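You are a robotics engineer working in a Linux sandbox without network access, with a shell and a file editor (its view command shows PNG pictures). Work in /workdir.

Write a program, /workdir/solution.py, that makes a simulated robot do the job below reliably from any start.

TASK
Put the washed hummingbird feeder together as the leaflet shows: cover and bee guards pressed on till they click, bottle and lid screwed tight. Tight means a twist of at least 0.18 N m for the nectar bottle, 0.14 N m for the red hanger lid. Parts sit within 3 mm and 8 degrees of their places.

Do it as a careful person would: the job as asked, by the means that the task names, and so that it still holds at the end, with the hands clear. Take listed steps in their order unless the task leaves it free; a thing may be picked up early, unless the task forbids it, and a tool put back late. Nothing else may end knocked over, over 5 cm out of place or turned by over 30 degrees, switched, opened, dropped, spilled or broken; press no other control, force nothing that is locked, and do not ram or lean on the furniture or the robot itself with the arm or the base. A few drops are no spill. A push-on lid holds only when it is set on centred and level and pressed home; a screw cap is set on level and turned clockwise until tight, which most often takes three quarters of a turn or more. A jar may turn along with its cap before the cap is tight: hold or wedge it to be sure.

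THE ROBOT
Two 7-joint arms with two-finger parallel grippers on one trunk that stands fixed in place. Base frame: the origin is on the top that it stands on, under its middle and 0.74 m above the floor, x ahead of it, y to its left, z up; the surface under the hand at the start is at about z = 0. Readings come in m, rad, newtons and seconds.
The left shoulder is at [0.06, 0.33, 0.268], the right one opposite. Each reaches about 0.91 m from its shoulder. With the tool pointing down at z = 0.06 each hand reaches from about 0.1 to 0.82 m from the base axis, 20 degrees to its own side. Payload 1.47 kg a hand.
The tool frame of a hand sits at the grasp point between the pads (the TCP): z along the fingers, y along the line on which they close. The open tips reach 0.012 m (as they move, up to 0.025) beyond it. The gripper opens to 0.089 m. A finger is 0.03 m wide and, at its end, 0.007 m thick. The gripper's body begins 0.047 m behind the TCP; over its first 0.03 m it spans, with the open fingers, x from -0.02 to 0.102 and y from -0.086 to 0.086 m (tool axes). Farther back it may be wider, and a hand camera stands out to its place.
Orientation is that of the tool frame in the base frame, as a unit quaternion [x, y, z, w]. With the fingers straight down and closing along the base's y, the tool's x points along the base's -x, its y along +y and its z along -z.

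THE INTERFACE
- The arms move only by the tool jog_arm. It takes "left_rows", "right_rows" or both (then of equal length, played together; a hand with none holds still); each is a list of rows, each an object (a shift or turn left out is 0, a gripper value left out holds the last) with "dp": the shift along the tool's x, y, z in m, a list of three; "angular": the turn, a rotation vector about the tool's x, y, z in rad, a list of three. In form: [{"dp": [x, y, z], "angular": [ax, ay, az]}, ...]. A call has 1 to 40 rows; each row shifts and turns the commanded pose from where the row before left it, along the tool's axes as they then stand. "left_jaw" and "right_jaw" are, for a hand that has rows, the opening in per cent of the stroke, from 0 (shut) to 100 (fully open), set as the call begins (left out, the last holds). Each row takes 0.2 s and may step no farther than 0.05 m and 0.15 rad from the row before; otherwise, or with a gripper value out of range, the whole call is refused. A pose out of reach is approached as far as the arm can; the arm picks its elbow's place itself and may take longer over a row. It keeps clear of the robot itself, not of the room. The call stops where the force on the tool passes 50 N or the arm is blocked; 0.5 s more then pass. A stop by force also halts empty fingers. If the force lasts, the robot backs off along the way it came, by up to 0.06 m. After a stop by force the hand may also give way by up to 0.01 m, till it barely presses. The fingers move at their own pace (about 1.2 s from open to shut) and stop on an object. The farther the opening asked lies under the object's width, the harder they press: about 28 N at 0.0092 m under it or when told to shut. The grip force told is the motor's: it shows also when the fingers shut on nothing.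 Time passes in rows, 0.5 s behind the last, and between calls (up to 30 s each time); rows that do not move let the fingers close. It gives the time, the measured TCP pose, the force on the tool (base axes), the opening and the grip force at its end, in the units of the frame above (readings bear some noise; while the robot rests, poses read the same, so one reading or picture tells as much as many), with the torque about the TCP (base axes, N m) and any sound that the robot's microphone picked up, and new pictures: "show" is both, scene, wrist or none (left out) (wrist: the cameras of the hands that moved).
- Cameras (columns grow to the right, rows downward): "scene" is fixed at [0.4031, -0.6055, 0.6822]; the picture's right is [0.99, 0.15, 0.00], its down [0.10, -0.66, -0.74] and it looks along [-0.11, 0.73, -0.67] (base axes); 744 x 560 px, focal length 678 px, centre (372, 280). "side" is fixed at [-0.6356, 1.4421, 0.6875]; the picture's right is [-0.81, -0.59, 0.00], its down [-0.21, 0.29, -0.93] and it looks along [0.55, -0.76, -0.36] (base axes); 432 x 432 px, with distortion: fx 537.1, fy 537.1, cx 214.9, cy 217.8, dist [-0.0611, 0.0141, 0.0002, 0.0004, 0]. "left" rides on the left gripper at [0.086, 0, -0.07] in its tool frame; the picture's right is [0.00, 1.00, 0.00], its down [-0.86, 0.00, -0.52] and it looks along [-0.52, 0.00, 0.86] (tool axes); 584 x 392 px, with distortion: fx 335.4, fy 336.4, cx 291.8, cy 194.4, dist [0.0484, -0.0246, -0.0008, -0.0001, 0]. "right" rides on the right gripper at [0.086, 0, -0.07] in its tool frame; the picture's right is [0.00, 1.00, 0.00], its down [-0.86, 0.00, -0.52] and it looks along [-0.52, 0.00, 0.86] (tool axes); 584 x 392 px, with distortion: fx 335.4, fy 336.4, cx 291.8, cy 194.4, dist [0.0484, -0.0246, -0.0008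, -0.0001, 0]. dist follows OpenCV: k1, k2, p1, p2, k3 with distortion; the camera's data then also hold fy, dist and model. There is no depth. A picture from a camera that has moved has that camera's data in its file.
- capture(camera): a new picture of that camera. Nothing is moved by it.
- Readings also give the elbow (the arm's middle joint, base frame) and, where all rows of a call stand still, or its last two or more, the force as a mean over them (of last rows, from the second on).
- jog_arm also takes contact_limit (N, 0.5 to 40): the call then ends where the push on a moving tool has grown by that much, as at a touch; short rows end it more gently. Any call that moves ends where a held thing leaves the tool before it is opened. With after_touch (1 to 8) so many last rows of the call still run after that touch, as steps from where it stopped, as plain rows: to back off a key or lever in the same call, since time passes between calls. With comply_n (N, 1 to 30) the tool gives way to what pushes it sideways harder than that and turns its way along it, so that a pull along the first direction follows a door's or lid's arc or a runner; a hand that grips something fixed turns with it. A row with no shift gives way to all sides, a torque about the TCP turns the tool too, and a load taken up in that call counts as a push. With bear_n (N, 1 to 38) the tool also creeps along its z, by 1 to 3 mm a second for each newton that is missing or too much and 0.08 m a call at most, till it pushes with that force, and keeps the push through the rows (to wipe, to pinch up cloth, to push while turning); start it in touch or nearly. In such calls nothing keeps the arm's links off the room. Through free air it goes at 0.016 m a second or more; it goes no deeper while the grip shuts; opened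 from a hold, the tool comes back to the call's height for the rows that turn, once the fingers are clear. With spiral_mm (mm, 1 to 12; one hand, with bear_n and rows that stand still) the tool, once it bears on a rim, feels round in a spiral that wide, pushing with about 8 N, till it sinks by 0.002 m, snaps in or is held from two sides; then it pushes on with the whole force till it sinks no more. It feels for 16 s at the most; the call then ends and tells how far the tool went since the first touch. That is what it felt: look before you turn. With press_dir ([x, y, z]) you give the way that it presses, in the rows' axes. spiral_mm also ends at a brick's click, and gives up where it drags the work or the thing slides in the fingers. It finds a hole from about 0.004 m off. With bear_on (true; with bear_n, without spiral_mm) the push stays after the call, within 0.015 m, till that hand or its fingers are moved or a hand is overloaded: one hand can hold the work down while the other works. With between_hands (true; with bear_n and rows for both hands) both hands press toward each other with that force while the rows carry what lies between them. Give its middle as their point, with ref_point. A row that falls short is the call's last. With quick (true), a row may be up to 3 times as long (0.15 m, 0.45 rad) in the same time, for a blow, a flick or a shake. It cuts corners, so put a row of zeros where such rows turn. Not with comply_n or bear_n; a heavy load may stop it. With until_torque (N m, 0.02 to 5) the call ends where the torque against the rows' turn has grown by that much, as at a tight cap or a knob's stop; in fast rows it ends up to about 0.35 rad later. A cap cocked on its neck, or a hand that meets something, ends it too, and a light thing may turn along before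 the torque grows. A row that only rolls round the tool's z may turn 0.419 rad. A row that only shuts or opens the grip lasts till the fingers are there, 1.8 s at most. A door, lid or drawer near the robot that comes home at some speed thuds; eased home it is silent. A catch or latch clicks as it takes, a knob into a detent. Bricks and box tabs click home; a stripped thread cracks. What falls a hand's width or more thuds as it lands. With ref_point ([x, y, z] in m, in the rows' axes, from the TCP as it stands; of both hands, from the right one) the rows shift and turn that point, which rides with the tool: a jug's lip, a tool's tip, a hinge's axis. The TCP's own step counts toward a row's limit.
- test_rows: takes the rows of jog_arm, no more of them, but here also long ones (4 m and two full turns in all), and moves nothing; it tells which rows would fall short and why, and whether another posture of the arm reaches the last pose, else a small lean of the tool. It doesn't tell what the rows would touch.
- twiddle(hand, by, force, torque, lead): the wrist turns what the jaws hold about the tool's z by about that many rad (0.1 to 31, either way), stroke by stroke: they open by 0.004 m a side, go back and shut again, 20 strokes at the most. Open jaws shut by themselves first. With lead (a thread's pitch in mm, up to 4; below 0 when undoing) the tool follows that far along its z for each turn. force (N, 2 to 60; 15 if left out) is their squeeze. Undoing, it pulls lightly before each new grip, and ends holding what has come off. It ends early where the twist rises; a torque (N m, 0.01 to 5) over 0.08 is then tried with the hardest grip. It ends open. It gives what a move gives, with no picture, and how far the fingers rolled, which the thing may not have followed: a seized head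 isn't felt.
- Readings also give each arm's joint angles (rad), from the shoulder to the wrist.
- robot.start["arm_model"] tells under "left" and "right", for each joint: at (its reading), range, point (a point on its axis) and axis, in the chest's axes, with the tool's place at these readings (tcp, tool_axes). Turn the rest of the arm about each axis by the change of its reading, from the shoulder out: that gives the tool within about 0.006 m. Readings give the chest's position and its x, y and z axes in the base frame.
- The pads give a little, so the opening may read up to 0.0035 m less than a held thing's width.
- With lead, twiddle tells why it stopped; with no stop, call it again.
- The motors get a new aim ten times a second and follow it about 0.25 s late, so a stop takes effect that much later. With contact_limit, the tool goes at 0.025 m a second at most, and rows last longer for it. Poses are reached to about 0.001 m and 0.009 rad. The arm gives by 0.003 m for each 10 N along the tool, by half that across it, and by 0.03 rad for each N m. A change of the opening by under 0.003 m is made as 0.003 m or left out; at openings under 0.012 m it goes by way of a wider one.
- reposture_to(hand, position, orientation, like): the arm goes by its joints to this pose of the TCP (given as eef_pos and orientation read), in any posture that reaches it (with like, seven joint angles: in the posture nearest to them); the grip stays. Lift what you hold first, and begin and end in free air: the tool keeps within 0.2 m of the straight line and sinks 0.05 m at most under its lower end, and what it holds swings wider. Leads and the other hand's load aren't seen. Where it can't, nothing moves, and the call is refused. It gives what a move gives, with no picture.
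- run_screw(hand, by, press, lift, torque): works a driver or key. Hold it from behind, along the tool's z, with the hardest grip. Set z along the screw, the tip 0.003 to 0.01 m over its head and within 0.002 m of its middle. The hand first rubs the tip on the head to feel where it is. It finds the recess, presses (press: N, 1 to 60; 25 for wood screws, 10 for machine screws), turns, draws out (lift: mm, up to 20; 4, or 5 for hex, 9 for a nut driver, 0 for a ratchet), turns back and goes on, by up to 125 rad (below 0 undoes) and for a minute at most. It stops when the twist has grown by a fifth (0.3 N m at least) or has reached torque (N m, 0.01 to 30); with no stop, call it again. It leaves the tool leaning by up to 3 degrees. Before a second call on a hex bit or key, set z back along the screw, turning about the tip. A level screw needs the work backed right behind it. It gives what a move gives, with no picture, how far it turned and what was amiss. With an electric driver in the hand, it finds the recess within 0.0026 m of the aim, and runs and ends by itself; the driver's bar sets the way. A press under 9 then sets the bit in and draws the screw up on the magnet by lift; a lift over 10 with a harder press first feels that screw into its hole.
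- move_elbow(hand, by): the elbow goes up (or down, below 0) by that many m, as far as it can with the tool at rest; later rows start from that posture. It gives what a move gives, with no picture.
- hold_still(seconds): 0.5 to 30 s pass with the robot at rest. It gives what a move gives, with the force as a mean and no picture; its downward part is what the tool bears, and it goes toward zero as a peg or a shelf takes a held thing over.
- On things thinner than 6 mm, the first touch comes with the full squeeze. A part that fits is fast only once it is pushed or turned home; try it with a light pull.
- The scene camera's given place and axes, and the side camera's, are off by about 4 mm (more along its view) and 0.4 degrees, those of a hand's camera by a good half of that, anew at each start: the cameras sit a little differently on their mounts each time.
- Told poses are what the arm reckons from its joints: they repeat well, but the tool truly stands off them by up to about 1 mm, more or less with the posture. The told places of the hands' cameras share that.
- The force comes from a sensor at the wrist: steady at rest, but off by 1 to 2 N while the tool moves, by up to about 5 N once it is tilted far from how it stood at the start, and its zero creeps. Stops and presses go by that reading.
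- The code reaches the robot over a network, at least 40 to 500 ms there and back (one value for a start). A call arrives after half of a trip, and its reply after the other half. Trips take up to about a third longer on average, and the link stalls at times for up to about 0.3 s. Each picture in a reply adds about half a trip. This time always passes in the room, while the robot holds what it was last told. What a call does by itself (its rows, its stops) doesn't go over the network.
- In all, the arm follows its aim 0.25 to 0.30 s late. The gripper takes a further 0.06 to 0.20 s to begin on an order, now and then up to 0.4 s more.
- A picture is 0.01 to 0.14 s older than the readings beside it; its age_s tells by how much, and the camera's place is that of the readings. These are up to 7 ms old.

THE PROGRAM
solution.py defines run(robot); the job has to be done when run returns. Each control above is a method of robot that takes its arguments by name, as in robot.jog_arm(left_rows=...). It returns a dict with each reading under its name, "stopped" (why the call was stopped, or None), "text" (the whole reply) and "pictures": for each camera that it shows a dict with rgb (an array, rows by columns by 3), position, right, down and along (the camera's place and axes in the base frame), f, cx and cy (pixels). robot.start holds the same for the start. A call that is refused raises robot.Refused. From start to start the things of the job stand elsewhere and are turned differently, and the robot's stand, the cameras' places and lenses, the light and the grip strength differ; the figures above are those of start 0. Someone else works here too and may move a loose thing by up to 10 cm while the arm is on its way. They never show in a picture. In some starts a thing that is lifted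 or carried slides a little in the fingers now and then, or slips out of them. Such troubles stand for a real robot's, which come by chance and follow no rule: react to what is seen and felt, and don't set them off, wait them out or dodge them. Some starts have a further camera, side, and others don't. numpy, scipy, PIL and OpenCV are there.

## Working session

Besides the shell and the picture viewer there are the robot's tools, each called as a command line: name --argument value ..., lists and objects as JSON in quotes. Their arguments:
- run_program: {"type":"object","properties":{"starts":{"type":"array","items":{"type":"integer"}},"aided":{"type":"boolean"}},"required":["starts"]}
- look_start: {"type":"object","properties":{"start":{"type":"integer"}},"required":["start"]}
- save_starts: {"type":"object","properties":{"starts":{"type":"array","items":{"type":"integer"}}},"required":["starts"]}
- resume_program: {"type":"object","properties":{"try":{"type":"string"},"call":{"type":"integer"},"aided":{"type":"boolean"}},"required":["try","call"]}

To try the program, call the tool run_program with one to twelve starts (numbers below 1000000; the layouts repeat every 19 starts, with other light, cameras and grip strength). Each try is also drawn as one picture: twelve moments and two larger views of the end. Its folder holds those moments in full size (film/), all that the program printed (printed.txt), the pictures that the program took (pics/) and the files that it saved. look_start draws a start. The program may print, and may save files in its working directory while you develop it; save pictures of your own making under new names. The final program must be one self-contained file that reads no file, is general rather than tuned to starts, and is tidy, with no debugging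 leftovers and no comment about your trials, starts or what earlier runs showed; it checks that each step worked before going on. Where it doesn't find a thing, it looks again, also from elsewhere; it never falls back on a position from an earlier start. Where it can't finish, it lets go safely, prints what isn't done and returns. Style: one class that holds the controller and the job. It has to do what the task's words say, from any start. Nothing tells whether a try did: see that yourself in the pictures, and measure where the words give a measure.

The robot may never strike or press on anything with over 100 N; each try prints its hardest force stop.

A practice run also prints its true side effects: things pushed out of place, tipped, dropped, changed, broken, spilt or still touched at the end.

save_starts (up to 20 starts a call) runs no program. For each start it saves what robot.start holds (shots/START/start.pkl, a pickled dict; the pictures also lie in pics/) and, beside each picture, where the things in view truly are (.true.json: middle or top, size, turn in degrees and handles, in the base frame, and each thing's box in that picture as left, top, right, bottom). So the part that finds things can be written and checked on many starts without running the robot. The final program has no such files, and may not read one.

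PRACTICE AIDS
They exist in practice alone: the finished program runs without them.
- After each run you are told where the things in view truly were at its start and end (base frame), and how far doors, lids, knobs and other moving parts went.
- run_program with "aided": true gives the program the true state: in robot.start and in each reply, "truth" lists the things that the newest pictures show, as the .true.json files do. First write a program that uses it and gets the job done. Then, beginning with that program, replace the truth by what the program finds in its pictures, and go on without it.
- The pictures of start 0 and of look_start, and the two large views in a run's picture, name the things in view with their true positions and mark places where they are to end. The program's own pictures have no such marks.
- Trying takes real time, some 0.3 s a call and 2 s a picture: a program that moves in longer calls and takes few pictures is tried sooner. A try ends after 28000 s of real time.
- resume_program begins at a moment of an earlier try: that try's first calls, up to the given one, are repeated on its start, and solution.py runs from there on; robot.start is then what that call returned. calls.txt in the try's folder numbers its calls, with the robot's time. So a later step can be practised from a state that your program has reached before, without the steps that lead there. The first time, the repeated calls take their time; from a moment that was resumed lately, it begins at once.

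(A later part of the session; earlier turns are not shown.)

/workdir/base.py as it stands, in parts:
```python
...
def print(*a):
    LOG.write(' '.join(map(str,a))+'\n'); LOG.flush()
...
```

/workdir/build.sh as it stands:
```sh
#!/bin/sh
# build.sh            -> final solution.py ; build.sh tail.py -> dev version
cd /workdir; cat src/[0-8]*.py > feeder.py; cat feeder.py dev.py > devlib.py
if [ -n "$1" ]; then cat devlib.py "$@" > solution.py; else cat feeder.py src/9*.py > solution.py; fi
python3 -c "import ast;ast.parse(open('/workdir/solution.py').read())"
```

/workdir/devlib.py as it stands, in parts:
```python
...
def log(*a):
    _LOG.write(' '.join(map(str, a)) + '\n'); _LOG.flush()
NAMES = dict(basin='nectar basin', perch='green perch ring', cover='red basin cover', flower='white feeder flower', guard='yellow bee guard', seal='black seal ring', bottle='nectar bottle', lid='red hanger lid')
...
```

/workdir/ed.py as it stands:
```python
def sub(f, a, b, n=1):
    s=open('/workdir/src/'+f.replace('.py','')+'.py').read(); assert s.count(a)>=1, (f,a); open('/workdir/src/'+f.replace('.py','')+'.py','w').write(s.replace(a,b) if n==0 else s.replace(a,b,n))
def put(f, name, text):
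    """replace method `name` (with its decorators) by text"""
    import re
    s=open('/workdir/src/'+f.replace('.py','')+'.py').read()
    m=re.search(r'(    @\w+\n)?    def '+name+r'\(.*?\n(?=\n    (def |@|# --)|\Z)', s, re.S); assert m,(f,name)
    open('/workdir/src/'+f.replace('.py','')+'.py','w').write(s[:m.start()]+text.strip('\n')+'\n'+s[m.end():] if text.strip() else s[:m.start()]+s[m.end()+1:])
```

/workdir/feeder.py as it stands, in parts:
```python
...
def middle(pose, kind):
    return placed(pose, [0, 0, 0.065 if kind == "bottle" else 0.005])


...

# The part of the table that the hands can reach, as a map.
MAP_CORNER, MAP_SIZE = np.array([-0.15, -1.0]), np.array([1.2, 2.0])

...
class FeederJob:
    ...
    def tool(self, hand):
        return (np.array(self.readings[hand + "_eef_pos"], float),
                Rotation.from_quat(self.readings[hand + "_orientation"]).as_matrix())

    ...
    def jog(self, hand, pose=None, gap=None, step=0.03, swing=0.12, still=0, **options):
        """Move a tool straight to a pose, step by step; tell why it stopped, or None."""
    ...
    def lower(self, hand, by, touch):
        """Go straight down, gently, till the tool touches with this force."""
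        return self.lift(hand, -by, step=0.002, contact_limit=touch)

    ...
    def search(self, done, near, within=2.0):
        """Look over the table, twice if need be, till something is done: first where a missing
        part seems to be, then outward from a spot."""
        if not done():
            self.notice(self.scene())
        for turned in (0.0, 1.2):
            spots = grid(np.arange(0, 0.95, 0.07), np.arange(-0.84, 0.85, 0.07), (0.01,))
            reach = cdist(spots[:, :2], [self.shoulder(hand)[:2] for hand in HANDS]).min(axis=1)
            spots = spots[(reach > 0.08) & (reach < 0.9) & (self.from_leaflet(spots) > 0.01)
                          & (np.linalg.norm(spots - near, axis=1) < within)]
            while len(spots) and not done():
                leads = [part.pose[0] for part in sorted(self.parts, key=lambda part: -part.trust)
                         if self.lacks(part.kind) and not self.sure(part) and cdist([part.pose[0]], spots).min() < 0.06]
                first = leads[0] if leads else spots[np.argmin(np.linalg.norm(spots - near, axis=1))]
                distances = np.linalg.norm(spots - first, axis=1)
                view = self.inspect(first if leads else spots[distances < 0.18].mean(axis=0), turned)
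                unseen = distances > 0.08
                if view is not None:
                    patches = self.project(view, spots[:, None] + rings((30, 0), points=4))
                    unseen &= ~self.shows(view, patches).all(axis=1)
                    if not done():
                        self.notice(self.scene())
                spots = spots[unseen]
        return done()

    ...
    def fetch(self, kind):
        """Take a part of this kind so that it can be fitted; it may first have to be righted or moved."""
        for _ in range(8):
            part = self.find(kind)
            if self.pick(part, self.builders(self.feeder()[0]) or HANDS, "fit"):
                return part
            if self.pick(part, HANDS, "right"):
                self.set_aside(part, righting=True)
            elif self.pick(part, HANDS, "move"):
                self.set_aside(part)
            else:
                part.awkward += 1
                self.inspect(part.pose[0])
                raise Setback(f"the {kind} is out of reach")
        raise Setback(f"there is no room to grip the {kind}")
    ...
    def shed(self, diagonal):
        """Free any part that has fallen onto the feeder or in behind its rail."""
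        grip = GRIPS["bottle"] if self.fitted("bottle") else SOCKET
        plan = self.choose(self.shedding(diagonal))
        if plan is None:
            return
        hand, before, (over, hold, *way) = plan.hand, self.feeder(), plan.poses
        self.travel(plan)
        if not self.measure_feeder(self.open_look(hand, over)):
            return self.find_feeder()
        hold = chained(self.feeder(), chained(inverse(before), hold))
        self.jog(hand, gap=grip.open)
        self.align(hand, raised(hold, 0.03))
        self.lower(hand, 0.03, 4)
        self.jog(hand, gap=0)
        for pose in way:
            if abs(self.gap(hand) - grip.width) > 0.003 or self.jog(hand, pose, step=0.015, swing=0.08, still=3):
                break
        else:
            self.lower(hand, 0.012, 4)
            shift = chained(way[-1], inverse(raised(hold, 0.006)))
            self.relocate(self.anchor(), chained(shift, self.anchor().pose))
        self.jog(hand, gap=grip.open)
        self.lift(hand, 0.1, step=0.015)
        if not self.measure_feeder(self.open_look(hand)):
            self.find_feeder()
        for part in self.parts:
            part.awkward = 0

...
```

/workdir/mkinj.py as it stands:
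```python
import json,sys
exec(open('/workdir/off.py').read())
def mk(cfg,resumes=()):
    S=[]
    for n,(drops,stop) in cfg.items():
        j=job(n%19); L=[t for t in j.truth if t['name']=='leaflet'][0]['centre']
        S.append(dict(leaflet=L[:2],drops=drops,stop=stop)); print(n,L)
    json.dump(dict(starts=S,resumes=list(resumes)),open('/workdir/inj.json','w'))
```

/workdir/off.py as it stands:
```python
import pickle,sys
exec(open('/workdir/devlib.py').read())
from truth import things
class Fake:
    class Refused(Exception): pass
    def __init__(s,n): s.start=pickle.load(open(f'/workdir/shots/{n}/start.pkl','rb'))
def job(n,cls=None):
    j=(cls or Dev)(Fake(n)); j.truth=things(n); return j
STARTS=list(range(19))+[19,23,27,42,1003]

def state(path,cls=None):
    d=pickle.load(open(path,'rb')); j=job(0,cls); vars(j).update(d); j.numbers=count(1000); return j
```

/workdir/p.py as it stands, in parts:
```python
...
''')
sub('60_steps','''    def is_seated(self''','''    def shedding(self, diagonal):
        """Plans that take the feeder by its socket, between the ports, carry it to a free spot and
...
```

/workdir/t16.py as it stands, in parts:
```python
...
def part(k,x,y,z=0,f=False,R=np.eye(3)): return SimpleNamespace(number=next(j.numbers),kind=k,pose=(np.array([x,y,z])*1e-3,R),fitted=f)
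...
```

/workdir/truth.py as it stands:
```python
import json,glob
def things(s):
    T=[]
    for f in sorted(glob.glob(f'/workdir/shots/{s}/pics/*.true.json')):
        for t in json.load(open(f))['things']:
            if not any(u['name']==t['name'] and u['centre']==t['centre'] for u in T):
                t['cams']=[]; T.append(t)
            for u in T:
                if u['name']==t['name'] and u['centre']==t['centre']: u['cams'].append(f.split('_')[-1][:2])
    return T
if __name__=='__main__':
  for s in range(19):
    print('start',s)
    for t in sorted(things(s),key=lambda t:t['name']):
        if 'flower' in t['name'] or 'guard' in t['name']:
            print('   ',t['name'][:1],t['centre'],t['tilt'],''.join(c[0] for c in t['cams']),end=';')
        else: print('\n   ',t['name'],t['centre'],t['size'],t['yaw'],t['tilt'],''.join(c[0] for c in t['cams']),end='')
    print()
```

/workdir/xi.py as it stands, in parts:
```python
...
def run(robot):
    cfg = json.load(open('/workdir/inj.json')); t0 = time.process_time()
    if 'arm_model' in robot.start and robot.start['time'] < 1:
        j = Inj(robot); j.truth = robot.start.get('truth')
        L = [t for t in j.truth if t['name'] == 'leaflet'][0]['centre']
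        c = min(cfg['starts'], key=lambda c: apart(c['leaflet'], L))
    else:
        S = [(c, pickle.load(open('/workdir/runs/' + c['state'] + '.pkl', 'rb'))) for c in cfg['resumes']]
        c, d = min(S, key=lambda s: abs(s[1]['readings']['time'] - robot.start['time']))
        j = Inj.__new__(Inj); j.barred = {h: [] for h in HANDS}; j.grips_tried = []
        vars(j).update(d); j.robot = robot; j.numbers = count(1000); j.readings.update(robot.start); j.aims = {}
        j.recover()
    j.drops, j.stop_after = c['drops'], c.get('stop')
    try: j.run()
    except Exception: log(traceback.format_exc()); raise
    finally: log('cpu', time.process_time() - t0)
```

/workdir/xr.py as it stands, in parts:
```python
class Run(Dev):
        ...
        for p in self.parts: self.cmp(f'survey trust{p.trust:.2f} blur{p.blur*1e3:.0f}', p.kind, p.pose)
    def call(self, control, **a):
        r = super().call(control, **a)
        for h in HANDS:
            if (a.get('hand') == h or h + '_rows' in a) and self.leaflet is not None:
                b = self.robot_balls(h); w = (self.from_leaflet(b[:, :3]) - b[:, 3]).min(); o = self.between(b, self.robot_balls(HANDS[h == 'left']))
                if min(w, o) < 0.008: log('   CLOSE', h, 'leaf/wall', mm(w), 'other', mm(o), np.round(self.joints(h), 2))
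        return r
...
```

```bash
cd /workdir && sed -n '210,225p' runs/027_start0/log.txt | cut -c1-250; echo ...; sed -n '1708,1742p' runs/027_start0/log.txt | cut -c1-200; for s in 3 17 10 7 1; do echo == $s; grep -n -E '^##|NEW FALSE|NOT SEATED' runs/027_start$s/log.txt | cut -c1-150 | head -24; done
```

```text
## SHED 0
110 t214 repo  l [341.6 219.3 169.8] yaw-27 z[0.  0.1] F[0.1, 0.1, -0.2] T[0.0, 0.01, 0.02] gap88.8/0.0 q[ 0.38 -0.52  0.    2.7  -0.    0.96 -0.09] 
111 t215 jog_  l [341.7 219.4 169.9] yaw-27 z[0.1 0.1] F[0.0, 0.1, -0.5] T[0.0, -0.01, 0.0] gap88.8/0.0 
   view v047
   feeder cover [341.6 219.   22. ] r[  0.    0.  -71.8] true-own [-1.6  1.   0. ] yaw -27.0 tilt 0
112 t217 jog_ {'left_jaw': 56.24} l [341.6 219.4 169.9] yaw-27 z[0.1 0.1] F[0.1, 0.1, -0.3] T[-0.01, 0.01, 0.0] gap50.1/0.0 
113 t219 jog_  l [341.6 219.4 104.1] yaw-27 z[0.1 0.1] F[0.0, 0.1, -0.1] T[-0.01, -0.01, -0.01] gap50.1/0.1 
114 t223 jog_ {'contact_limit': 4} l [341.5 219.3  73.4] yaw-27 z[0.1 0.1] F[0.1, 0.0, -0.1] T[0.0, 0.0, 0.0] gap50.1/0.2 
115 t225 jog_ {'left_jaw': 0.0} l [341.6 218.8  74.8] yaw-27 z[ 0.3 -0.1] F[-0.7, -1.0, 3.3] T[-0.05, -0.01, 0.0] gap0.0/22.8 
116 t226 jog_ {'left_jaw': 56.24} l [341.2 218.8  74.1] yaw-27 z[-0.2 -0.3] F[-0.5, -0.9, 1.2] T[0.03, -0.05, -0.02] gap49.7/0.1 
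117 t228 jog_  l [341.2 219.4 174. ] yaw-27 z[-0.1  0.1] F[0.2, 0.1, -0.3] T[-0.01, 0.03, 0.0] gap50.1/0.0 
118 t230 jog_ {'left_jaw': 100.0} l [341.4 219.3 174. ] yaw-27 z[-0.2  0.2] F[0.0, 0.1, -0.4] T[-0.01, 0.01, 0.0] gap88.8/0.0 
119 t231 jog_  l [341.4 219.3 174. ] yaw-27 z[-0.1  0.1] F[0.1, 0.2, -0.4] T[-0.02, 0.01, 0.0] gap88.8/0.2 
   view v048
   feeder cover [349.1 235.3  22. ] r[  0.    0.  -70.2] true-own [-1.1  0.7  0. ] yaw -25.0 tilt 0
120 t231 capt {'camera': 'scene'} ['taken']
...
## SHED 1
1064 t2177 repo  l [340.9 246.1 169.5] yaw67 z[-0.   0.3] F[-0.1, 1.2, -0.1] T[-0.15, -0.05, 0.02] gap88.8/0.0 q[ 0.28 -0.55  0.01  2.72  0.    0.98  1.46] 
1065 t2178 jog_  l [341.1 246.1 169.7] yaw67 z[-0.1  0.1] F[-0.2, 1.1, 0.0] T[-0.14, -0.06, 0.02] gap88.8/0.1 
   view v507
   feeder cover [340.6 246.3  22. ] r[  0.    0.  -67.8] true-own [-0.6  0.7  0. ] yaw -23.0 tilt 0
1066 t2181 jog_ {'left_jaw': 56.24} l [341.1 246.1 169.7] yaw67 z[-0.1  0.1] F[-0.1, 1.3, 0.1] T[-0.17, -0.04, 0.02] gap50.1/0.1 
1067 t2183 jog_  l [339.7 246.3 104. ] yaw67 z[-0.1  0.1] F[-0.1, 1.3, 0.1] T[-0.17, -0.04, 0.03] gap50.1/0.1 
1068 t2184 jog_  l [340.8 246.6 101.8] yaw67 z[-0.1  0.1] F[0.0, 1.4, 0.0] T[-0.18, -0.04, 0.02] gap50.1/0.0 
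1069 t2188 jog_ {'contact_limit': 4} l [341.3 245.9  71.7] yaw67 z[-0.1  0.2] F[0.1, 1.1, 0.0] T[-0.14, -0.03, 0.02] gap50.1/0.0 
1070 t2190 jog_ {'left_jaw': 0.0} l [341.4 245.8  72. ] yaw67 z[ 0.  -0.3] F[0.0, 1.2, 0.0] T[-0.17, -0.05, 0.01] gap40.0/26.7 
1071 t2192 jog_  l [340.3 246.  149.6] yaw67 z[0.1 0.3] F[-0.1, 1.3, -2.2] T[-0.18, -0.05, 0.02] gap40.0/26.5 
1072 t2195 jog_  l [381.1 333.3 149.7] yaw56 z[-0.1 -0.2] F[-0.2, 1.2, -1.9] T[-0.17, -0.07, 0.02] gap40.0/27.2 
1073 t2197 jog_  l [419.6 419.6 150.3] yaw45 z[0.4 0. ] F[0.1, 1.2, -2.2] T[-0.16, -0.02, 0.02] gap40.0/27.2 
1074 t2199 jog_  l [420.2 419.9  75.6] yaw45 z[0. 0.] F[0.1, 1.3, -1.8] T[-0.17, -0.03, 0.03] gap40.0/27.7 
1075 t2201 jog_  l [437.8 402.   99. ] yaw45 z[-12.4  12.8] F[-0.1, 1.4, -2.2] T[-0.2, -0.08, 0.05] gap40.0/26.7 
1076 t2203 jog_  l [461.2 379.3 112.6] yaw45 z[-24.   23.8] F[-0.1, 1.3, -2.1] T[-0.19, -0.1, 0.09] gap40.0/26.9 
1077 t2205 jog_  l [484.8 354.2 116.2] yaw45 z[-32.8  32.7] F[0.0, 1.2, -1.9] T[-0.17, -0.13, 0.12] gap40.0/27.0 
1078 t2207 jog_  l [460.8 379.9 113.3] yaw45 z[-23.9  24.2] F[0.3, 1.4, -1.7] T[-0.22, -0.08, 0.12] gap40.0/27.0 
1079 t2210 jog_  l [438.4 401.4  99.1] yaw45 z[-12.4  12.5] F[0.3, 1.4, -1.9] T[-0.21, -0.04, 0.08] gap40.0/27.2 
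1080 t2212 jog_  l [419.4 420.5  76.8] yaw45 z[-0.1 -0. ] F[-0.1, 1.1, -2.0] T[-0.15, -0.05, 0.02] gap40.0/26.8 
1081 t2214 jog_  l [401.9 438.2  98.5] yaw45 z[ 12.5 -12.6] F[0.0, 1.4, -2.0] T[-0.15, -0.01, -0.02] gap40.0/27.0 
1082 t2216 jog_  l [379.5 460.5 113. ] yaw45 z[ 23.7 -24. ] F[-0.2, 1.3, -2.1] T[-0.09, 0.0, -0.04] gap40.0/26.9 
1083 t2218 jog_  l [354.3 485.1 116.7] yaw45 z[ 32.8 -32.6] F[0.1, 1.2, -2.3] T[-0.02, 0.04, -0.08] gap40.0/27.5 
1084 t2220 jog_  l [379.8 460.6 112.8] yaw45 z[ 24.1 -24. ] F[-0.6, 1.4, -2.2] T[-0.1, -0.05, -0.02] gap40.0/27.0 
1085 t2222 jog_  l [402.1 438.1  99. ] yaw45 z[ 12.4 -12.4] F[-0.1, 1.3, -2.1] T[-0.13, -0.01, -0.01] gap40.0/26.8 
1086 t2224 jog_  l [419.5 420.3  76. ] yaw45 z[0. 0.] F[-0.1, 1.3, -1.9] T[-0.18, -0.05, 0.02] gap40.0/27.0 
1087 t2225 jog_ {'contact_limit': 4} l [419.9 420.5  72.1] yaw45 z[0. 0.] F[0.1, 1.2, -2.1] T[-0.15, -0.02, 0.03] gap40.0/26.5 ["stopped in row 5 (left hand): the force on the tool changed by as much 
1088 t2226 jog_ {'left_jaw': 56.24} l [420.  420.5  72.1] yaw45 z[0. 0.] F[-0.2, 1.6, 0.0] T[-0.22, -0.05, 0.03] gap50.1/0.0 
1089 t2228 jog_  l [419.5 420.  172.1] yaw45 z[ 0.  -0.1] F[0.2, 1.5, -0.2] T[-0.21, -0.01, 0.02] gap50.1/0.1 
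1090 t2230 jog_ {'left_jaw': 100.0} l [419.7 420.  172.2] yaw45 z[ 0.  -0.1] F[0.1, 1.6, -0.2] T[-0.22, -0.03, 0.02] gap88.8/0.1 
1091 t2231 jog_  l [419.7 420.  172.2] yaw45 z[ 0.  -0.1] F[0.2, 1.5, -0.3] T[-0.21, -0.01, 0.02] gap88.8/0.2 
   view v508
   NEW true flower v508 left [512.8 350.7   5. ] q0.96 s1.00 c87 blur3
   feeder cover [420.1 420.6  22. ] r[  0.    0.  -89.8] true-own [-1.1 -0.6  0. ] yaw -45.0 tilt 0
1092 t2231 capt {'camera': 'scene'} ['taken']
== 3
19:   NEW FALSE bottle v005 None [ 690.9 -182.    28. ] q0.64 s0.52 c7 blur19
148:## DROP flower 70 0 [434.2 287.3   0. ]
155:## Setback in placing flower 1 of 4: the flower slipped out of the left hand
165:   NEW FALSE flower v030 None [381.1 928.5   5. ] q0.80 s1.00 c36 blur23
217:   NEW FALSE flower v048 None [700.6 677.3   5. ] q0.76 s0.69 c40 blur23
218:## SHED 0
422:## DROP guard 70 30 [361.1  99.    0. ]
429:## Setback in placing guard 1 of 4: the guard slipped out of the left hand
478:## SHED 0
580:## SHED 1
836:   NEW FALSE bottle v200 right [ 805.4 -609.    28. ] q0.58 s0.55 c19 blur6
859:   NEW FALSE seal v208 right [ 265.3 -994.     5. ] q0.62 s0.66 c16 blur6
968:## SHED 0
1052:## SHED 1
1131:   NEW FALSE bottle v282 None [ 824.7 -156.3   28. ] q0.58 s0.53 c11 blur20
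1211:   NEW FALSE guard v305 right [ 341.8 -899.1    5. ] q0.65 s1.00 c12 blur7
1305:## Setback in placing guard 4 of 4: the guard is no longer where it was
1460:   NEW FALSE guard v368 right [ 352.9 -897.3    7.6] q0.60 s1.00 c9 blur6
1467:## Setback in placing guard 4 of 4: the guard does not show where it was
1635:   NEW FALSE bottle v420 None [ 366.8 -143.6   28. ] q0.57 s0.51 c10 blur16
1774:## SHED 0
1859:## SHED 1
2063:## DROP seal 7 45 [444.  482.8   0. ]
2086:## The feeder is put together.
== 17
279:## DROP guard 0 0 [225.9  31.6   0. ]
286:## Setback in placing guard 1 of 4: the guard slipped out of the left hand
368:## SHED 0
471:## SHED 1
608:   NEW FALSE seal v145 left [337.1 798.7   5. ] q0.58 s1.00 c12 blur7
913:## SHED 0
952:   NEW FALSE bottle v244 None [206.8 841.   28. ] q0.62 s0.53 c10 blur25
1021:## SHED 1
1360:   NEW FALSE guard v364 None [232.9 300.5   5. ] q0.65 s1.00 c21 blur20
1367:   NEW FALSE guard v366 None [232.7 301.    5. ] q0.65 s1.00 c21 blur20
1393:   NEW FALSE guard v374 None [232.9 300.6   5. ] q0.65 s1.00 c21 blur20
1408:   NEW FALSE guard v378 None [232.7 300.8   5. ] q0.65 s1.00 c22 blur20
1415:   NEW FALSE guard v380 None [232.9 300.8   5. ] q0.65 s1.00 c20 blur20
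1422:   NEW FALSE guard v382 None [233.4 299.8   5. ] q0.65 s1.00 c23 blur20
1455:   NEW FALSE guard v392 None [232.9 300.4   5. ] q0.65 s1.00 c21 blur20
1456:## SHED 0
1560:## SHED 1
1728:   NEW FALSE seal v461 left [369.9 749.7   5. ] q0.59 s1.00 c10 blur7
2184:## SHED 0
2264:## SHED 1
2567:## Setback in placing guard 4 of 4: no guard is to be seen
2822:## SHED 0
2919:## SHED 1
3210:## Setback in placing guard 4 of 4: no guard is to be seen
== 10
177:## DROP flower 0 0 [282.9 -24.1   0. ]
184:## Setback in placing flower 1 of 4: the flower slipped out of the left hand
251:## SHED 0
318:   NEW FALSE flower v069 left [ -25.  -339.4    5. ] q0.80 s0.57 c49 blur8
325:## Setback in placing flower 1 of 4: the flower is out of reach
352:## Setback in placing flower 1 of 4: the flower has slid in the fingers
473:## Setback in placing flower 4 of 4: the flower is out of reach
542:## SHED 0
589:## Setback in placing flower 4 of 4: the flower is out of reach
592:## Setback in placing flower 4 of 4: the flower is out of reach
660:   NEW FALSE guard v140 right [ 434.  -905.3    5. ] q0.71 s0.70 c20 blur7
715:   NEW FALSE guard v158 right [ 342.4 -981.5    5. ] q0.60 s1.00 c27 blur7
716:   NEW FALSE guard v158 right [ 350.8 -897.9    5. ] q0.60 s1.00 c14 blur6
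722:   NEW FALSE seal v160 right [ 266.  -993.3    5. ] q0.58 s1.00 c9 blur7
848:## SHED 0
875:## Setback in placing flower 4 of 4: the flower is out of reach
878:## Setback in placing flower 4 of 4: the flower is out of reach
879:## Not done: placing flower 4 of 4, placing guard 1 of 4, placing guard 2 of 4, placing guard 3 of 4, placing guard 4 of 4, placing seal 1 of 1, p
== 7
8:   NEW FALSE flower v002 None [236.7 110.8   5. ] q0.86 s1.00 c69 blur20
9:   NEW FALSE flower v002 None [167.5  28.3   5. ] q0.78 s0.73 c73 blur19
17:   NEW FALSE seal v002 None [255.5 196.2   5. ] q0.58 s1.00 c67 blur21
28:   NEW FALSE basin v007 None [216.8  88.1   5. ] q0.64 s0.93 c17 blur19
73:## DROP perch 14 0 [295.3 -92.8   0. ]
84:   NOT SEATED perch
88:   NOT SEATED perch
92:   NOT SEATED perch
94:## Setback in placing perch 1 of 1: the perch does not sit in its place
97:   NEW FALSE flower v016 None [301.1  10.3   5. ] q0.71 s1.00 c93 blur19
115:   NEW FALSE flower v022 None [301.5  10.2   5. ] q0.70 s1.00 c68 blur19
139:   NEW FALSE flower v028 None [301.3   9.9   5. ] q0.72 s1.00 c67 blur19
140:   NEW FALSE flower v028 None [216.1 678.    5. ] q0.84 s1.00 c68 blur26
149:   NEW FALSE flower v030 None [301.4  10.1   5. ] q0.70 s1.00 c61 blur19
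210:   NEW FALSE bottle v049 right [   4.  -927.8   28. ] q0.59 s0.67 c11 blur6
213:   NEW FALSE flower v050 None [333.2  80.8   5. ] q0.71 s1.00 c36 blur20
268:   NEW FALSE flower v066 None [301.5  10.    5. ] q0.73 s1.00 c67 blur19
297:   NEW FALSE flower v074 None [301.5   9.8   5. ] q0.70 s1.00 c69 blur19
363:   NEW FALSE flower v094 None [322.8 672.1   5. ] q0.87 s1.00 c67 blur26
385:## Setback in placing perch 1 of 1: no perch is to be seen
400:   NEW FALSE flower v107 None [301.5  10.    5. ] q0.70 s1.00 c64 blur19
427:   NEW FALSE flower v115 None [ 215.  1002.6    5. ] q0.92 s0.68 c57 blur30
428:   NEW FALSE seal v115 None [ 256.6 1045.5    5. ] q0.75 s1.00 c101 blur31
458:   NEW FALSE flower v123 None [301.3  10.1   5. ] q0.70 s1.00 c73 blur19
== 1
18:   NEW FALSE seal v003 left [313.6 440.3   5. ] q0.58 s0.69 c9 blur5
60:## Setback in placing basin 1 of 1: the basin has moved
67:## Setback in placing basin 1 of 1: the basin is no longer where it was
157:## DROP cover 40 0 [400.1 178.7   0. ]
161:## Setback in placing cover 1 of 1: the cover slipped out of the right hand
165:   NEW FALSE bottle v031 None [471.6 879.6  28. ] q0.62 s0.80 c6 blur22
219:   NEW FALSE bottle v049 None [318.  723.8  28. ] q0.63 s0.65 c11 blur21
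233:   NEW FALSE flower v053 None [ 432.8 -233.2    5. ] q0.74 s1.00 c37 blur18
266:   NEW FALSE bottle v061 None [327.1 783.1  28. ] q0.67 s0.59 c10 blur22
293:   NEW FALSE bottle v069 None [145.2 704.6  28. ] q0.67 s0.55 c6 blur20
340:   NEW FALSE bottle v085 None [240.4 675.1  28. ] q0.57 s0.62 c13 blur21
396:   NEW FALSE bottle v103 None [278. 707.  28.] q0.76 s0.52 c11 blur21
449:   NEW FALSE guard v120 right [ 360.4 -961.5    5. ] q0.82 s0.55 c17 blur6
458:## Setback in placing cover 1 of 1: no cover is to be seen
512:   NEW FALSE lid v141 right [471.2 219.9  26.2] q0.66 s0.58 c24 blur7
521:   NEW FALSE bottle v144 None [314.8 724.9  28. ] q0.68 s0.58 c11 blur20
537:   NEW FALSE bottle v148 None [-20.  250.8  28. ] q0.72 s0.52 c38 blur18
609:   NEW FALSE bottle v170 None [144.8 702.6  28. ] q0.68 s0.55 c7 blur20
634:   NEW FALSE bottle v178 None [617.2 591.9  28. ] q0.62 s0.54 c11 blur21
638:   NEW FALSE lid v179 left [480.  227.2  29.5] q0.66 s0.73 c27 blur6
642:   NEW FALSE bottle v180 None [256.5 700.6  28. ] q0.62 s0.57 c12 blur20
656:   NEW FALSE bottle v184 None [691.  697.5  28. ] q0.68 s0.51 c20 blur22
693:   NEW FALSE bottle v196 None [467.9 879.5  28. ] q0.58 s0.88 c4 blur22
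737:   NEW FALSE flower v210 None [498.7 819.7   5. ] q0.71 s0.55 c41 blur22
```

```bash
cd /workdir && for f in runs/02[1-6]_start*/log.txt; do awk -v F=$f '/slipped out|has slid/ && /^##/ {print F, $0; print "      prev:", substr(last,1,110); print "      ", substr(fg,1,60), "|", substr(fe,1,50)} /^[0-9]+ t/ {last=$0} /FORGET/ {fg=$0} /feeder (cover|perch|basin)|measure basin/ {fe=$0}' $f; done | sed 's/runs\///; s/\/log.txt ## Setback in placing//' | grep -A2 'slipped out' | grep -v '^--' | cut -c1-130 | paste - - - | sed 's/  */ /g; s/slipped out of the//; s/yaw.*FORGET/ FORGET/; s/r\[[^|]*|//' | cut -c1-210; python3 - <<'EOF'
exec(open('/workdir/off.py').read())
import numpy as np
for n in range(19):
    j=job(n); P=np.array([t['centre'][:2] for t in j.truth if t['name'] in NAMES.values()]); o=[(t['name'],t['centre'][:2]) for t in j.truth if t['name'] not in NAMES.values() and t['name']!='leaflet']
    L=[t for t in j.truth if t['name']=='leaflet'][0]
    print(n,P.min(0),P.max(0),'leaf',L['centre'][:2],L['yaw'],'maxd',np.linalg.norm(P-L['centre'][:2],axis=1).max().round(2),o[:3])
EOF
```

```text
021_start10 flower 2 of 4: the flower  left hand	 prev: 90 t186 repo l [482.7 168.3 113.3]  FORGET flower [552.2 498.6 0. ]  feeder cover [282. -21.4 22. ] r[ 0. 0. 61
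021_start10 guard 3 of 4: the guard  left hand	 prev: 254 t521 repo r [ 225.4 -615.4 299.9]  FORGET guard [555. 205.2 0. ]  feeder cover [286.4 -13.5 22. ] r[ 0. 0. 67
021_start15 flower 1 of 4: the flower  left hand	 prev: 82 t198 jog_ l [667.7 -19. 31.4]  FORGET flower [667.5 -19. 0. ]  feeder cover [554.8 -11.2 22. ] r[ 0. 0. 
021_start5 flower 2 of 4: the flower  left hand	 prev: 96 t218 jog_ l [563.8 153.8 91.1]  FORGET flower [563.9 153.8 0. ]  feeder cover [345. 60.6 22. ] r[ 0. 0. 
021_start9 flower 1 of 4: the flower  right hand	 prev: 87 t206 jog_ r [331.7 79.4 90.8]  FORGET flower [332.1 79.6 0. ]  feeder cover [479.9 26.8 22. ] r[ 0. 0. 
022_start10 flower 3 of 4: the flower  left hand	 prev: 111 t232 jog_ l [426.3 614.4 87.2]  FORGET flower [426.6 613.8 0. ]  feeder cover [279.7 -21.6 22. ] r[ 0. 0. 61
022_start10 guard 4 of 4: the guard  left hand	 prev: 250 t492 jog_ l [476.2 323.4 27. ]  FORGET guard [476.6 323. 0. ]  feeder cover [282.9 -26. 22. ] r[ 0. 0. 61
022_start10 guard 4 of 4: the guard  left hand	 prev: 279 t554 jog_ l [331.7 -48.8 69.8]  FORGET guard [435.2 344.1 0. ]  feeder cover [283.2 -26.7 22. ] r[ 0. 0. 61
022_start13 seal 1 of 1: the seal  left hand	 prev: 336 t792 jog_ l [754.7 -11.5 33.3]  FORGET seal [751.8 -11.5 0. ]  feeder cover [491.7 36.9 22. ] r[ 0. 0. -3
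022_start16 basin 1 of 1: the basin  left hand	 prev: 30 t71 jog_ l [293.2 310.3 39.7]  FORGET basin [293. 364.8 0. ]  measure basin [293. 365.2 0. ] r[0. 0. 0.] t
022_start16 perch 1 of 1: the perch  left hand	 prev: 60 t132 jog_ l [249.5 628.3 32.4]  FORGET perch [264.5 572.7 0. ]  measure basin [293.5 361.2 0. ] r[0. 0. 0.] t
025_start10 seal 1 of 1: the seal  left hand	 prev: 321 t642 jog_ l [452.2 225.7 86.7]  FORGET seal [452.2 225.5 0. ]  feeder cover [282. -28.8 22. ] r[ 0. 0. 61
025_start103 lid 1 of 1: the lid  left hand	 prev: 383 t845 repo l [363.2 455.2 255.4]  FORGET lid [144. -21.9 0. ]  feeder cover [368.6 246.2 22. ] r[ 0. 0. 37
025_start16 lid 1 of 1: the lid  left hand	 prev: 514 t1059 repo l [358. 508.4 256.4]  FORGET lid [359.3 481.4 0. ]  feeder cover [392.2 338.5 22. ] r[ 0. 0. 37
026_start201 seal 1 of 1: the seal  right hand	 prev: 355 t740 jog_ r [ 381.9 -167.1 86.9]  FORGET seal [ 382.2 -166.8 0. ]  feeder cover [241.4 168. 22. ] r[ 0. 0. 
026_start202 seal 1 of 1: the seal  left hand	 prev: 373 t835 jog_ l [279.4 -39.6 86.6]  FORGET seal [279.5 -39.6 0. ]  feeder cover [413.1 356.4 22. ] r[ 0. 0. 35
026_start203 seal 1 of 1: the seal  left hand	 prev: 355 t658 jog_ l [753.7 -11. 31.2]  FORGET seal [751.8 -11. 0. ]  feeder cover [493.4 37.8 22. ] r[ 0. 0. -3
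026_start203 seal 1 of 1: the seal  left hand	 prev: 382 t703 jog_ l [ 600.8 -100. 28. ]  FORGET seal [ 600.6 -100.1 0. ]  feeder cover [493.4 37.8 22. ] r[ 0. 0. -3
026_start206 guard 3 of 4: the guard  left hand	 prev: 244 t469 jog_ l [329.5 41.7 87. ]  FORGET guard [329.7 41.4 0. ]  feeder cover [387.4 339.3 22. ] r[ 0. 0. 37
026_start206 guard 4 of 4: the guard  left hand	 prev: 354 t666 jog_ l [382.1 115.4 87. ]  FORGET guard [382.4 115.4 0. ]  feeder cover [389.6 339.2 22. ] r[ 0. 0. 37
026_start208 guard 2 of 4: the guard  left hand	 prev: 241 t522 jog_ l [464.3 -82.6 86.3]  FORGET guard [464.7 -82.2 0. ]  feeder cover [325.4 198.6 22. ] r[0. 0. 6.3]
026_start208 guard 3 of 4: the guard  left hand	 prev: 320 t674 jog_ l [ 280.2 -200.2 26.4]  FORGET guard [ 280.1 -200.6 0. ]  feeder cover [326. 201.6 22. ] r[0. 0. 5.7]
026_start210 basin 1 of 1: the basin  left hand	 prev: 35 t94 jog_ l [396. 152.1 40.1]  FORGET basin [381.7 204.4 0. ]  measure basin [381.9 203.9 0. ] r[0. 0. 0.] t
0 [ 0.168 -0.177] [0.612 0.481] leaf [0.712, 0.108] -86.0 maxd 0.61 []
1 [ 0.204 -0.219] [0.538 0.503] leaf [0.693, 0.252] -95.0 maxd 0.64 []
2 [ 0.184 -0.184] [0.506 0.546] leaf [0.698, 0.3] -90.0 maxd 0.67 []
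3 [ 0.181 -0.165] [0.573 0.582] leaf [0.723, 0.318] -88.0 maxd 0.72 []
4 [ 0.161 -0.275] [0.861 0.229] leaf [0.508, 0.378] -2.0 maxd 0.71 []
5 [ 0.064 -0.332] [0.565 0.485] leaf [0.712, 0.108] -92.0 maxd 0.7 []
6 [ 0.187 -0.245] [0.862 0.22 ] leaf [0.505, 0.374] 0.0 maxd 0.63 []
7 [ 0.22  -0.542] [0.57  0.151] leaf [0.721, -0.12] -86.0 maxd 0.58 []
8 [ 0.131 -0.112] [0.522 0.552] leaf [0.692, 0.203] -92.0 maxd 0.59 []
9 [ 0.18  -0.217] [0.823 0.217] leaf [0.474, 0.35] 0.0 maxd 0.6 []
10 [ 0.195 -0.122] [0.556 0.614] leaf [0.718, 0.233] -86.0 maxd 0.55 []
11 [ 0.147 -0.204] [0.521 0.419] leaf [0.669, 0.204] -93.0 maxd 0.6 []
12 [ 0.082 -0.173] [0.487 0.575] leaf [0.653, 0.289] -97.0 maxd 0.66 []
13 [ 0.104 -0.218] [0.836 0.214] leaf [0.519, 0.335] -4.0 maxd 0.56 []
14 [ 0.073 -0.18 ] [0.764 0.212] leaf [0.424, 0.363] 1.0 maxd 0.64 []
15 [ 0.136 -0.164] [0.82  0.228] leaf [0.654, -0.366] 175.0 maxd 0.67 []
16 [ 0.151 -0.09 ] [0.516 0.573] leaf [0.683, 0.305] -90.0 maxd 0.6 []
17 [ 0.194 -0.397] [0.562 0.343] leaf [0.709, 0.094] -85.0 maxd 0.61 []
18 [ 0.084 -0.346] [0.541 0.361] leaf [0.719, 0.0] -90.0 maxd 0.68 []
```

```bash
cd /workdir && grep -n -E '^##|TRUE (guard|cover|seal)|NEW true|FORGET|gap0\.0/|gap40' runs/027_start3/log.txt | awk -F: '$1>420 && $1<2090' | grep -v -E 'TRUE guard \[(573|418|229|187)' | awk '{ if ($0 ~ /gap40/) {n++; if (p) next; p=1} else p=0; print}' | cut -c1-140 | head -70
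```

```text
422:## DROP guard 70 30 [361.1  99.    0. ]
426:   TRUE guard [420.  63.   8.] yaw -80.0 tilt 101 [-2. 19.] 
427:   TRUE guard [ 187. -165.    7.] yaw -117.0 tilt 0 [ 0. 15.] 
428:   FORGET guard [228.9 174.9   0. ] r[0. 0. 0.]
429:## Setback in placing guard 1 of 4: the guard slipped out of the left hand
472:   FORGET flower [700.6 677.3   0. ] r[ 0.   0.  29.9]
478:## SHED 0
519:   TRUE guard [480. 244.   8.] yaw -78.0 tilt 140 [-4. 20.] 
520:   TRUE guard [ 187. -165.    7.] yaw -117.0 tilt 0 [ 0. 15.] 
521:   TRUE cover [420. 280.  38.] yaw -179.0 tilt 0 [22. 53.] 
580:## SHED 1
589:347 t650 jog_ {'left_jaw': 0.0} l [419.6 279.2  73.4] yaw-90 z[-0.2  0.1] F[1.0, 0.9, 0.2] T[-0.12, 0.16, -0.02] gap0.0/22.0 
603:   TRUE guard [471. 250.   8.] yaw -82.0 tilt 140 [-4. 20.] 
604:   TRUE guard [ 187. -165.    7.] yaw -117.0 tilt 0 [ 0. 15.] 
605:   TRUE cover [408. 279.  38.] yaw -180.0 tilt 0 [22. 53.] 
685:   FORGET flower [381.2 928.5   0. ] r[ 0.   0.  -1.9]
968:## SHED 0
977:594 t1120 jog_ {'left_jaw': 0.0} l [410.2 277.3  74.8] yaw1 z[0.3 0.1] F[2.6, -0.7, 2.9] T[-0.07, 0.34, -0.03] gap0.0/21.9 
990:   TRUE guard [439. 270.  53.] yaw 24.0 tilt 0 [46. 60.] 
991:   TRUE guard [469. 262.   8.] yaw -70.0 tilt 141 [-3. 19.] 
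992:   TRUE guard [ 187. -165.    7.] yaw -117.0 tilt 0 [ 0. 15.] 
993:   TRUE cover [409. 297.  38.] yaw -178.0 tilt 0 [22. 53.] 
1052:## SHED 1
1061:643 t1203 jog_ {'left_jaw': 0.0} l [409.3 296.5  74.5] yaw-88 z[-0.   0.2] F[0.9, -0.3, 3.8] T[0.01, 0.38, -0.05] gap0.0/16.4 
1074:   TRUE guard [436. 269.  53.] yaw 24.0 tilt 0 [46. 60.] 
1075:   TRUE guard [469. 264.   7.] yaw -99.0 tilt 180 [ 0. 15.] 
1076:   TRUE guard [ 187. -165.    7.] yaw -117.0 tilt 0 [ 0. 15.] 
1077:   TRUE cover [406. 297.  38.] yaw -178.0 tilt 0 [22. 53.] 
1183:   FORGET bottle [ 762.8 -176.1   28. ] r[-117.7  -18.3 -117.7]
1304:   FORGET guard [ 341.8 -899.1    0. ] r[0. 0. 0.]
1305:## Setback in placing guard 4 of 4: the guard is no longer where it was
1466:   FORGET guard [ 353.3 -902.3    7.6] r[-66.4 -71.1 -66.4]
1467:## Setback in placing guard 4 of 4: the guard does not show where it was
1641:   FORGET bottle [ 302.1 -137.4   28. ] r[124.5  -5.9 124.5]
1645:   FORGET bottle [ 805.4 -674.    28. ] r[-69.3 -69.3 -69.3]
1682:   FORGET seal [184.  -28.6   0. ] r[0. 0. 0.]
1691:   NEW true seal v438 None [189.5 -22.2   5. ] q1.00 s1.00 c28 blur16
1774:## SHED 0
1784:1120 t2079 jog_ {'left_jaw': 0.0} l [412.7 300.7  75.3] yaw4 z[0.3 0. ] F[2.4, 0.2, -0.1] T[0.0, 0.36, -0.03] gap0.0/22.3 ['stopped in 
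1796:   TRUE guard [439. 322.  53.] yaw -162.0 tilt 0 [46. 60.] 
1797:   TRUE guard [442. 264.  53.] yaw 26.0 tilt 0 [46. 60.] 
1798:   TRUE guard [472. 261.   7.] yaw -82.0 tilt 180 [ 0. 15.] 
1799:   TRUE guard [381. 319.  53.] yaw 153.0 tilt 0 [46. 60.] 
1800:   TRUE seal [181. -21.   3.] yaw 117.0 tilt 0 [0. 6.] 
1802:   TRUE cover [411. 291.  38.] yaw -176.0 tilt 0 [22. 53.] 
1859:## SHED 1
1898:   TRUE guard [481. 479.  53.] yaw 149.0 tilt 0 [46. 60.] 
1899:   TRUE guard [440. 438.  53.] yaw -23.0 tilt 0 [46. 60.] 
1900:   TRUE guard [473. 261.   7.] yaw -82.0 tilt 180 [ 0. 15.] 
1901:   TRUE guard [440. 520.  53.] yaw 104.0 tilt 0 [46. 60.] 
1902:   TRUE seal [181. -21.   3.] yaw 117.0 tilt 0 [0. 6.] 
1904:   TRUE cover [440. 479.  38.] yaw 135.0 tilt 0 [22. 53.] 
1907:   NEW true guard v492 None [486.8 264.9   5. ] q1.00 s1.00 c30 blur19
1947:   FORGET guard [444.8 261.5   7.6] r[ 23.3 -86.9   0. ]
1950:   NEW true guard v500 None [452.4 263.9   5. ] q0.90 s1.00 c36 blur19
1990:   FORGET guard [419.9 260.    0. ] r[  0.    0.  -14.5]
1993:   NEW true guard v508 None [432.9 259.8   5. ] q0.95 s1.00 c28 blur19
2063:## DROP seal 7 45 [444.  482.8   0. ]
2065:   TRUE seal [445. 483.  49.] yaw 55.0 tilt 67 [28. 71.] 
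2066:   FORGET seal [182.  -20.4   0. ] r[0. 0. 0.]
2068:1296 t2389 jog_ {'left_jaw': 0.0} l [449.3 478.4 113. ] yaw-40 z[ 0.2 -0.2] F[1.7, 0.5, 0.7] T[-0.04, 0.26, -0.03] gap0.0/22.4 
2069:1297 t2389 jog_  l [444.4 483.2 100.1] yaw-40 z[-0.   0.3] F[1.9, 0.6, 0.7] T[-0.05, 0.28, -0.03] gap0.0/22.4 
2070:1298 t2392 jog_ {'contact_limit': 5} l [444.  482.4  80.9] yaw-40 z[-0.   0.3] F[1.7, 0.5, 0.6] T[-0.04, 0.26, -0.03] gap0.0/22.9 ["sto
2071:1299 t2393 jog_  l [443.5 482.6 101.4] yaw-40 z[-0.1  0. ] F[1.7, 0.6, 0.6] T[-0.05, 0.26, -0.03] gap0.0/22.8 
2072:1300 t2396 jog_  l [444.4 483.6  99.2] yaw17 z[-0.2 -0.1] F[1.8, 0.6, 0.8] T[-0.06, 0.28, -0.04] gap0.0/22.6 
2073:1301 t2400 jog_ {'contact_limit': 5} l [444.3 483.4  73.2] yaw17 z[-0.2 -0.1] F[0.9, 0.3, 1.8] T[-0.04, 0.29, -0.03] gap0.0/21.9 ["stop
2074:1302 t2400 jog_  l [444.1 483.1  93.4] yaw17 z[-0.2 -0.1] F[1.6, 0.7, 0.8] T[-0.07, 0.25, -0.03] gap0.0/23.2 
2086:## The feeder is put together.
```

```bash
cd /workdir && python3 - <<'EOF'
from ed import *
sub('00_head','MAP_CORNER, MAP_SIZE = np.array([-0.15, -1.0]), np.array([1.2, 2.0])','MAP_CORNER, MAP_SIZE = np.array([-0.15, -0.8]), np.array([1.2, 1.6])')
sub('00_head','# The part of the table that the hands can reach, as a map.','# The work place on the table, as a map.')
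sub('40_find','np.arange(-0.84, 0.85, 0.07)','np.arange(-0.7, 0.71, 0.07)')
sub('60_steps','''        self.lower(hand, 0.03, 4)
        self.jog(hand, gap=0)
        for pose in way:''','''        self.lower(hand, self.tool(hand)[0][2] - hold[0][2], 4)
        self.jog(hand, gap=0)
        for pose in way:''')
sub('50_hold','''                part.awkward += 1
''','''                part.awkward += 1
                self.missed[kind] = middle(part.pose, kind)
''')
s=open('xr.py').read()
s=s.replace("""    def call(self, control, **a):
        r = super().call(control, **a)
""","""    def call(self, control, **a):
        if self.readings['time'] > 2500: raise SystemExit
        r = super().call(control, **a)
""").replace("    except Exception: log(","    except SystemExit: print('DEV TIME LIMIT')\n    except Exception: log(")
open('xr.py','w').write(s)
s=open('xi.py').read().replace("    except Exception: log(","    except SystemExit: print('DEV TIME LIMIT')\n    except Exception: log(")
open('xi.py','w').write(s)
exec(open('/workdir/mkinj.py').read())
mk({0:([['flower',30,45],['lid',130,0]],None),
    3:([['guard',70,30],['lid',25,0]],None),
    17:([['seal',70,45],['bottle',20,0],['lid',140,90]],None),
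    7:([['seal',42,45],['bottle',130,0],['lid',12,0]],None),
    10:([['guard',41,3],['seal',14,0],['lid',60,0]],None),
    1:([['flower',52,30],['guard',50,45],['lid',130,180]],None)})
EOF
./build.sh xr.py xi.py
```

```text
0 [0.712, 0.108, 0.133]
3 [0.723, 0.318, 0.133]
17 [0.709, 0.094, 0.133]
7 [0.721, -0.12, 0.133]
10 [0.718, 0.233, 0.133]
1 [0.693, 0.252, 0.133]
```

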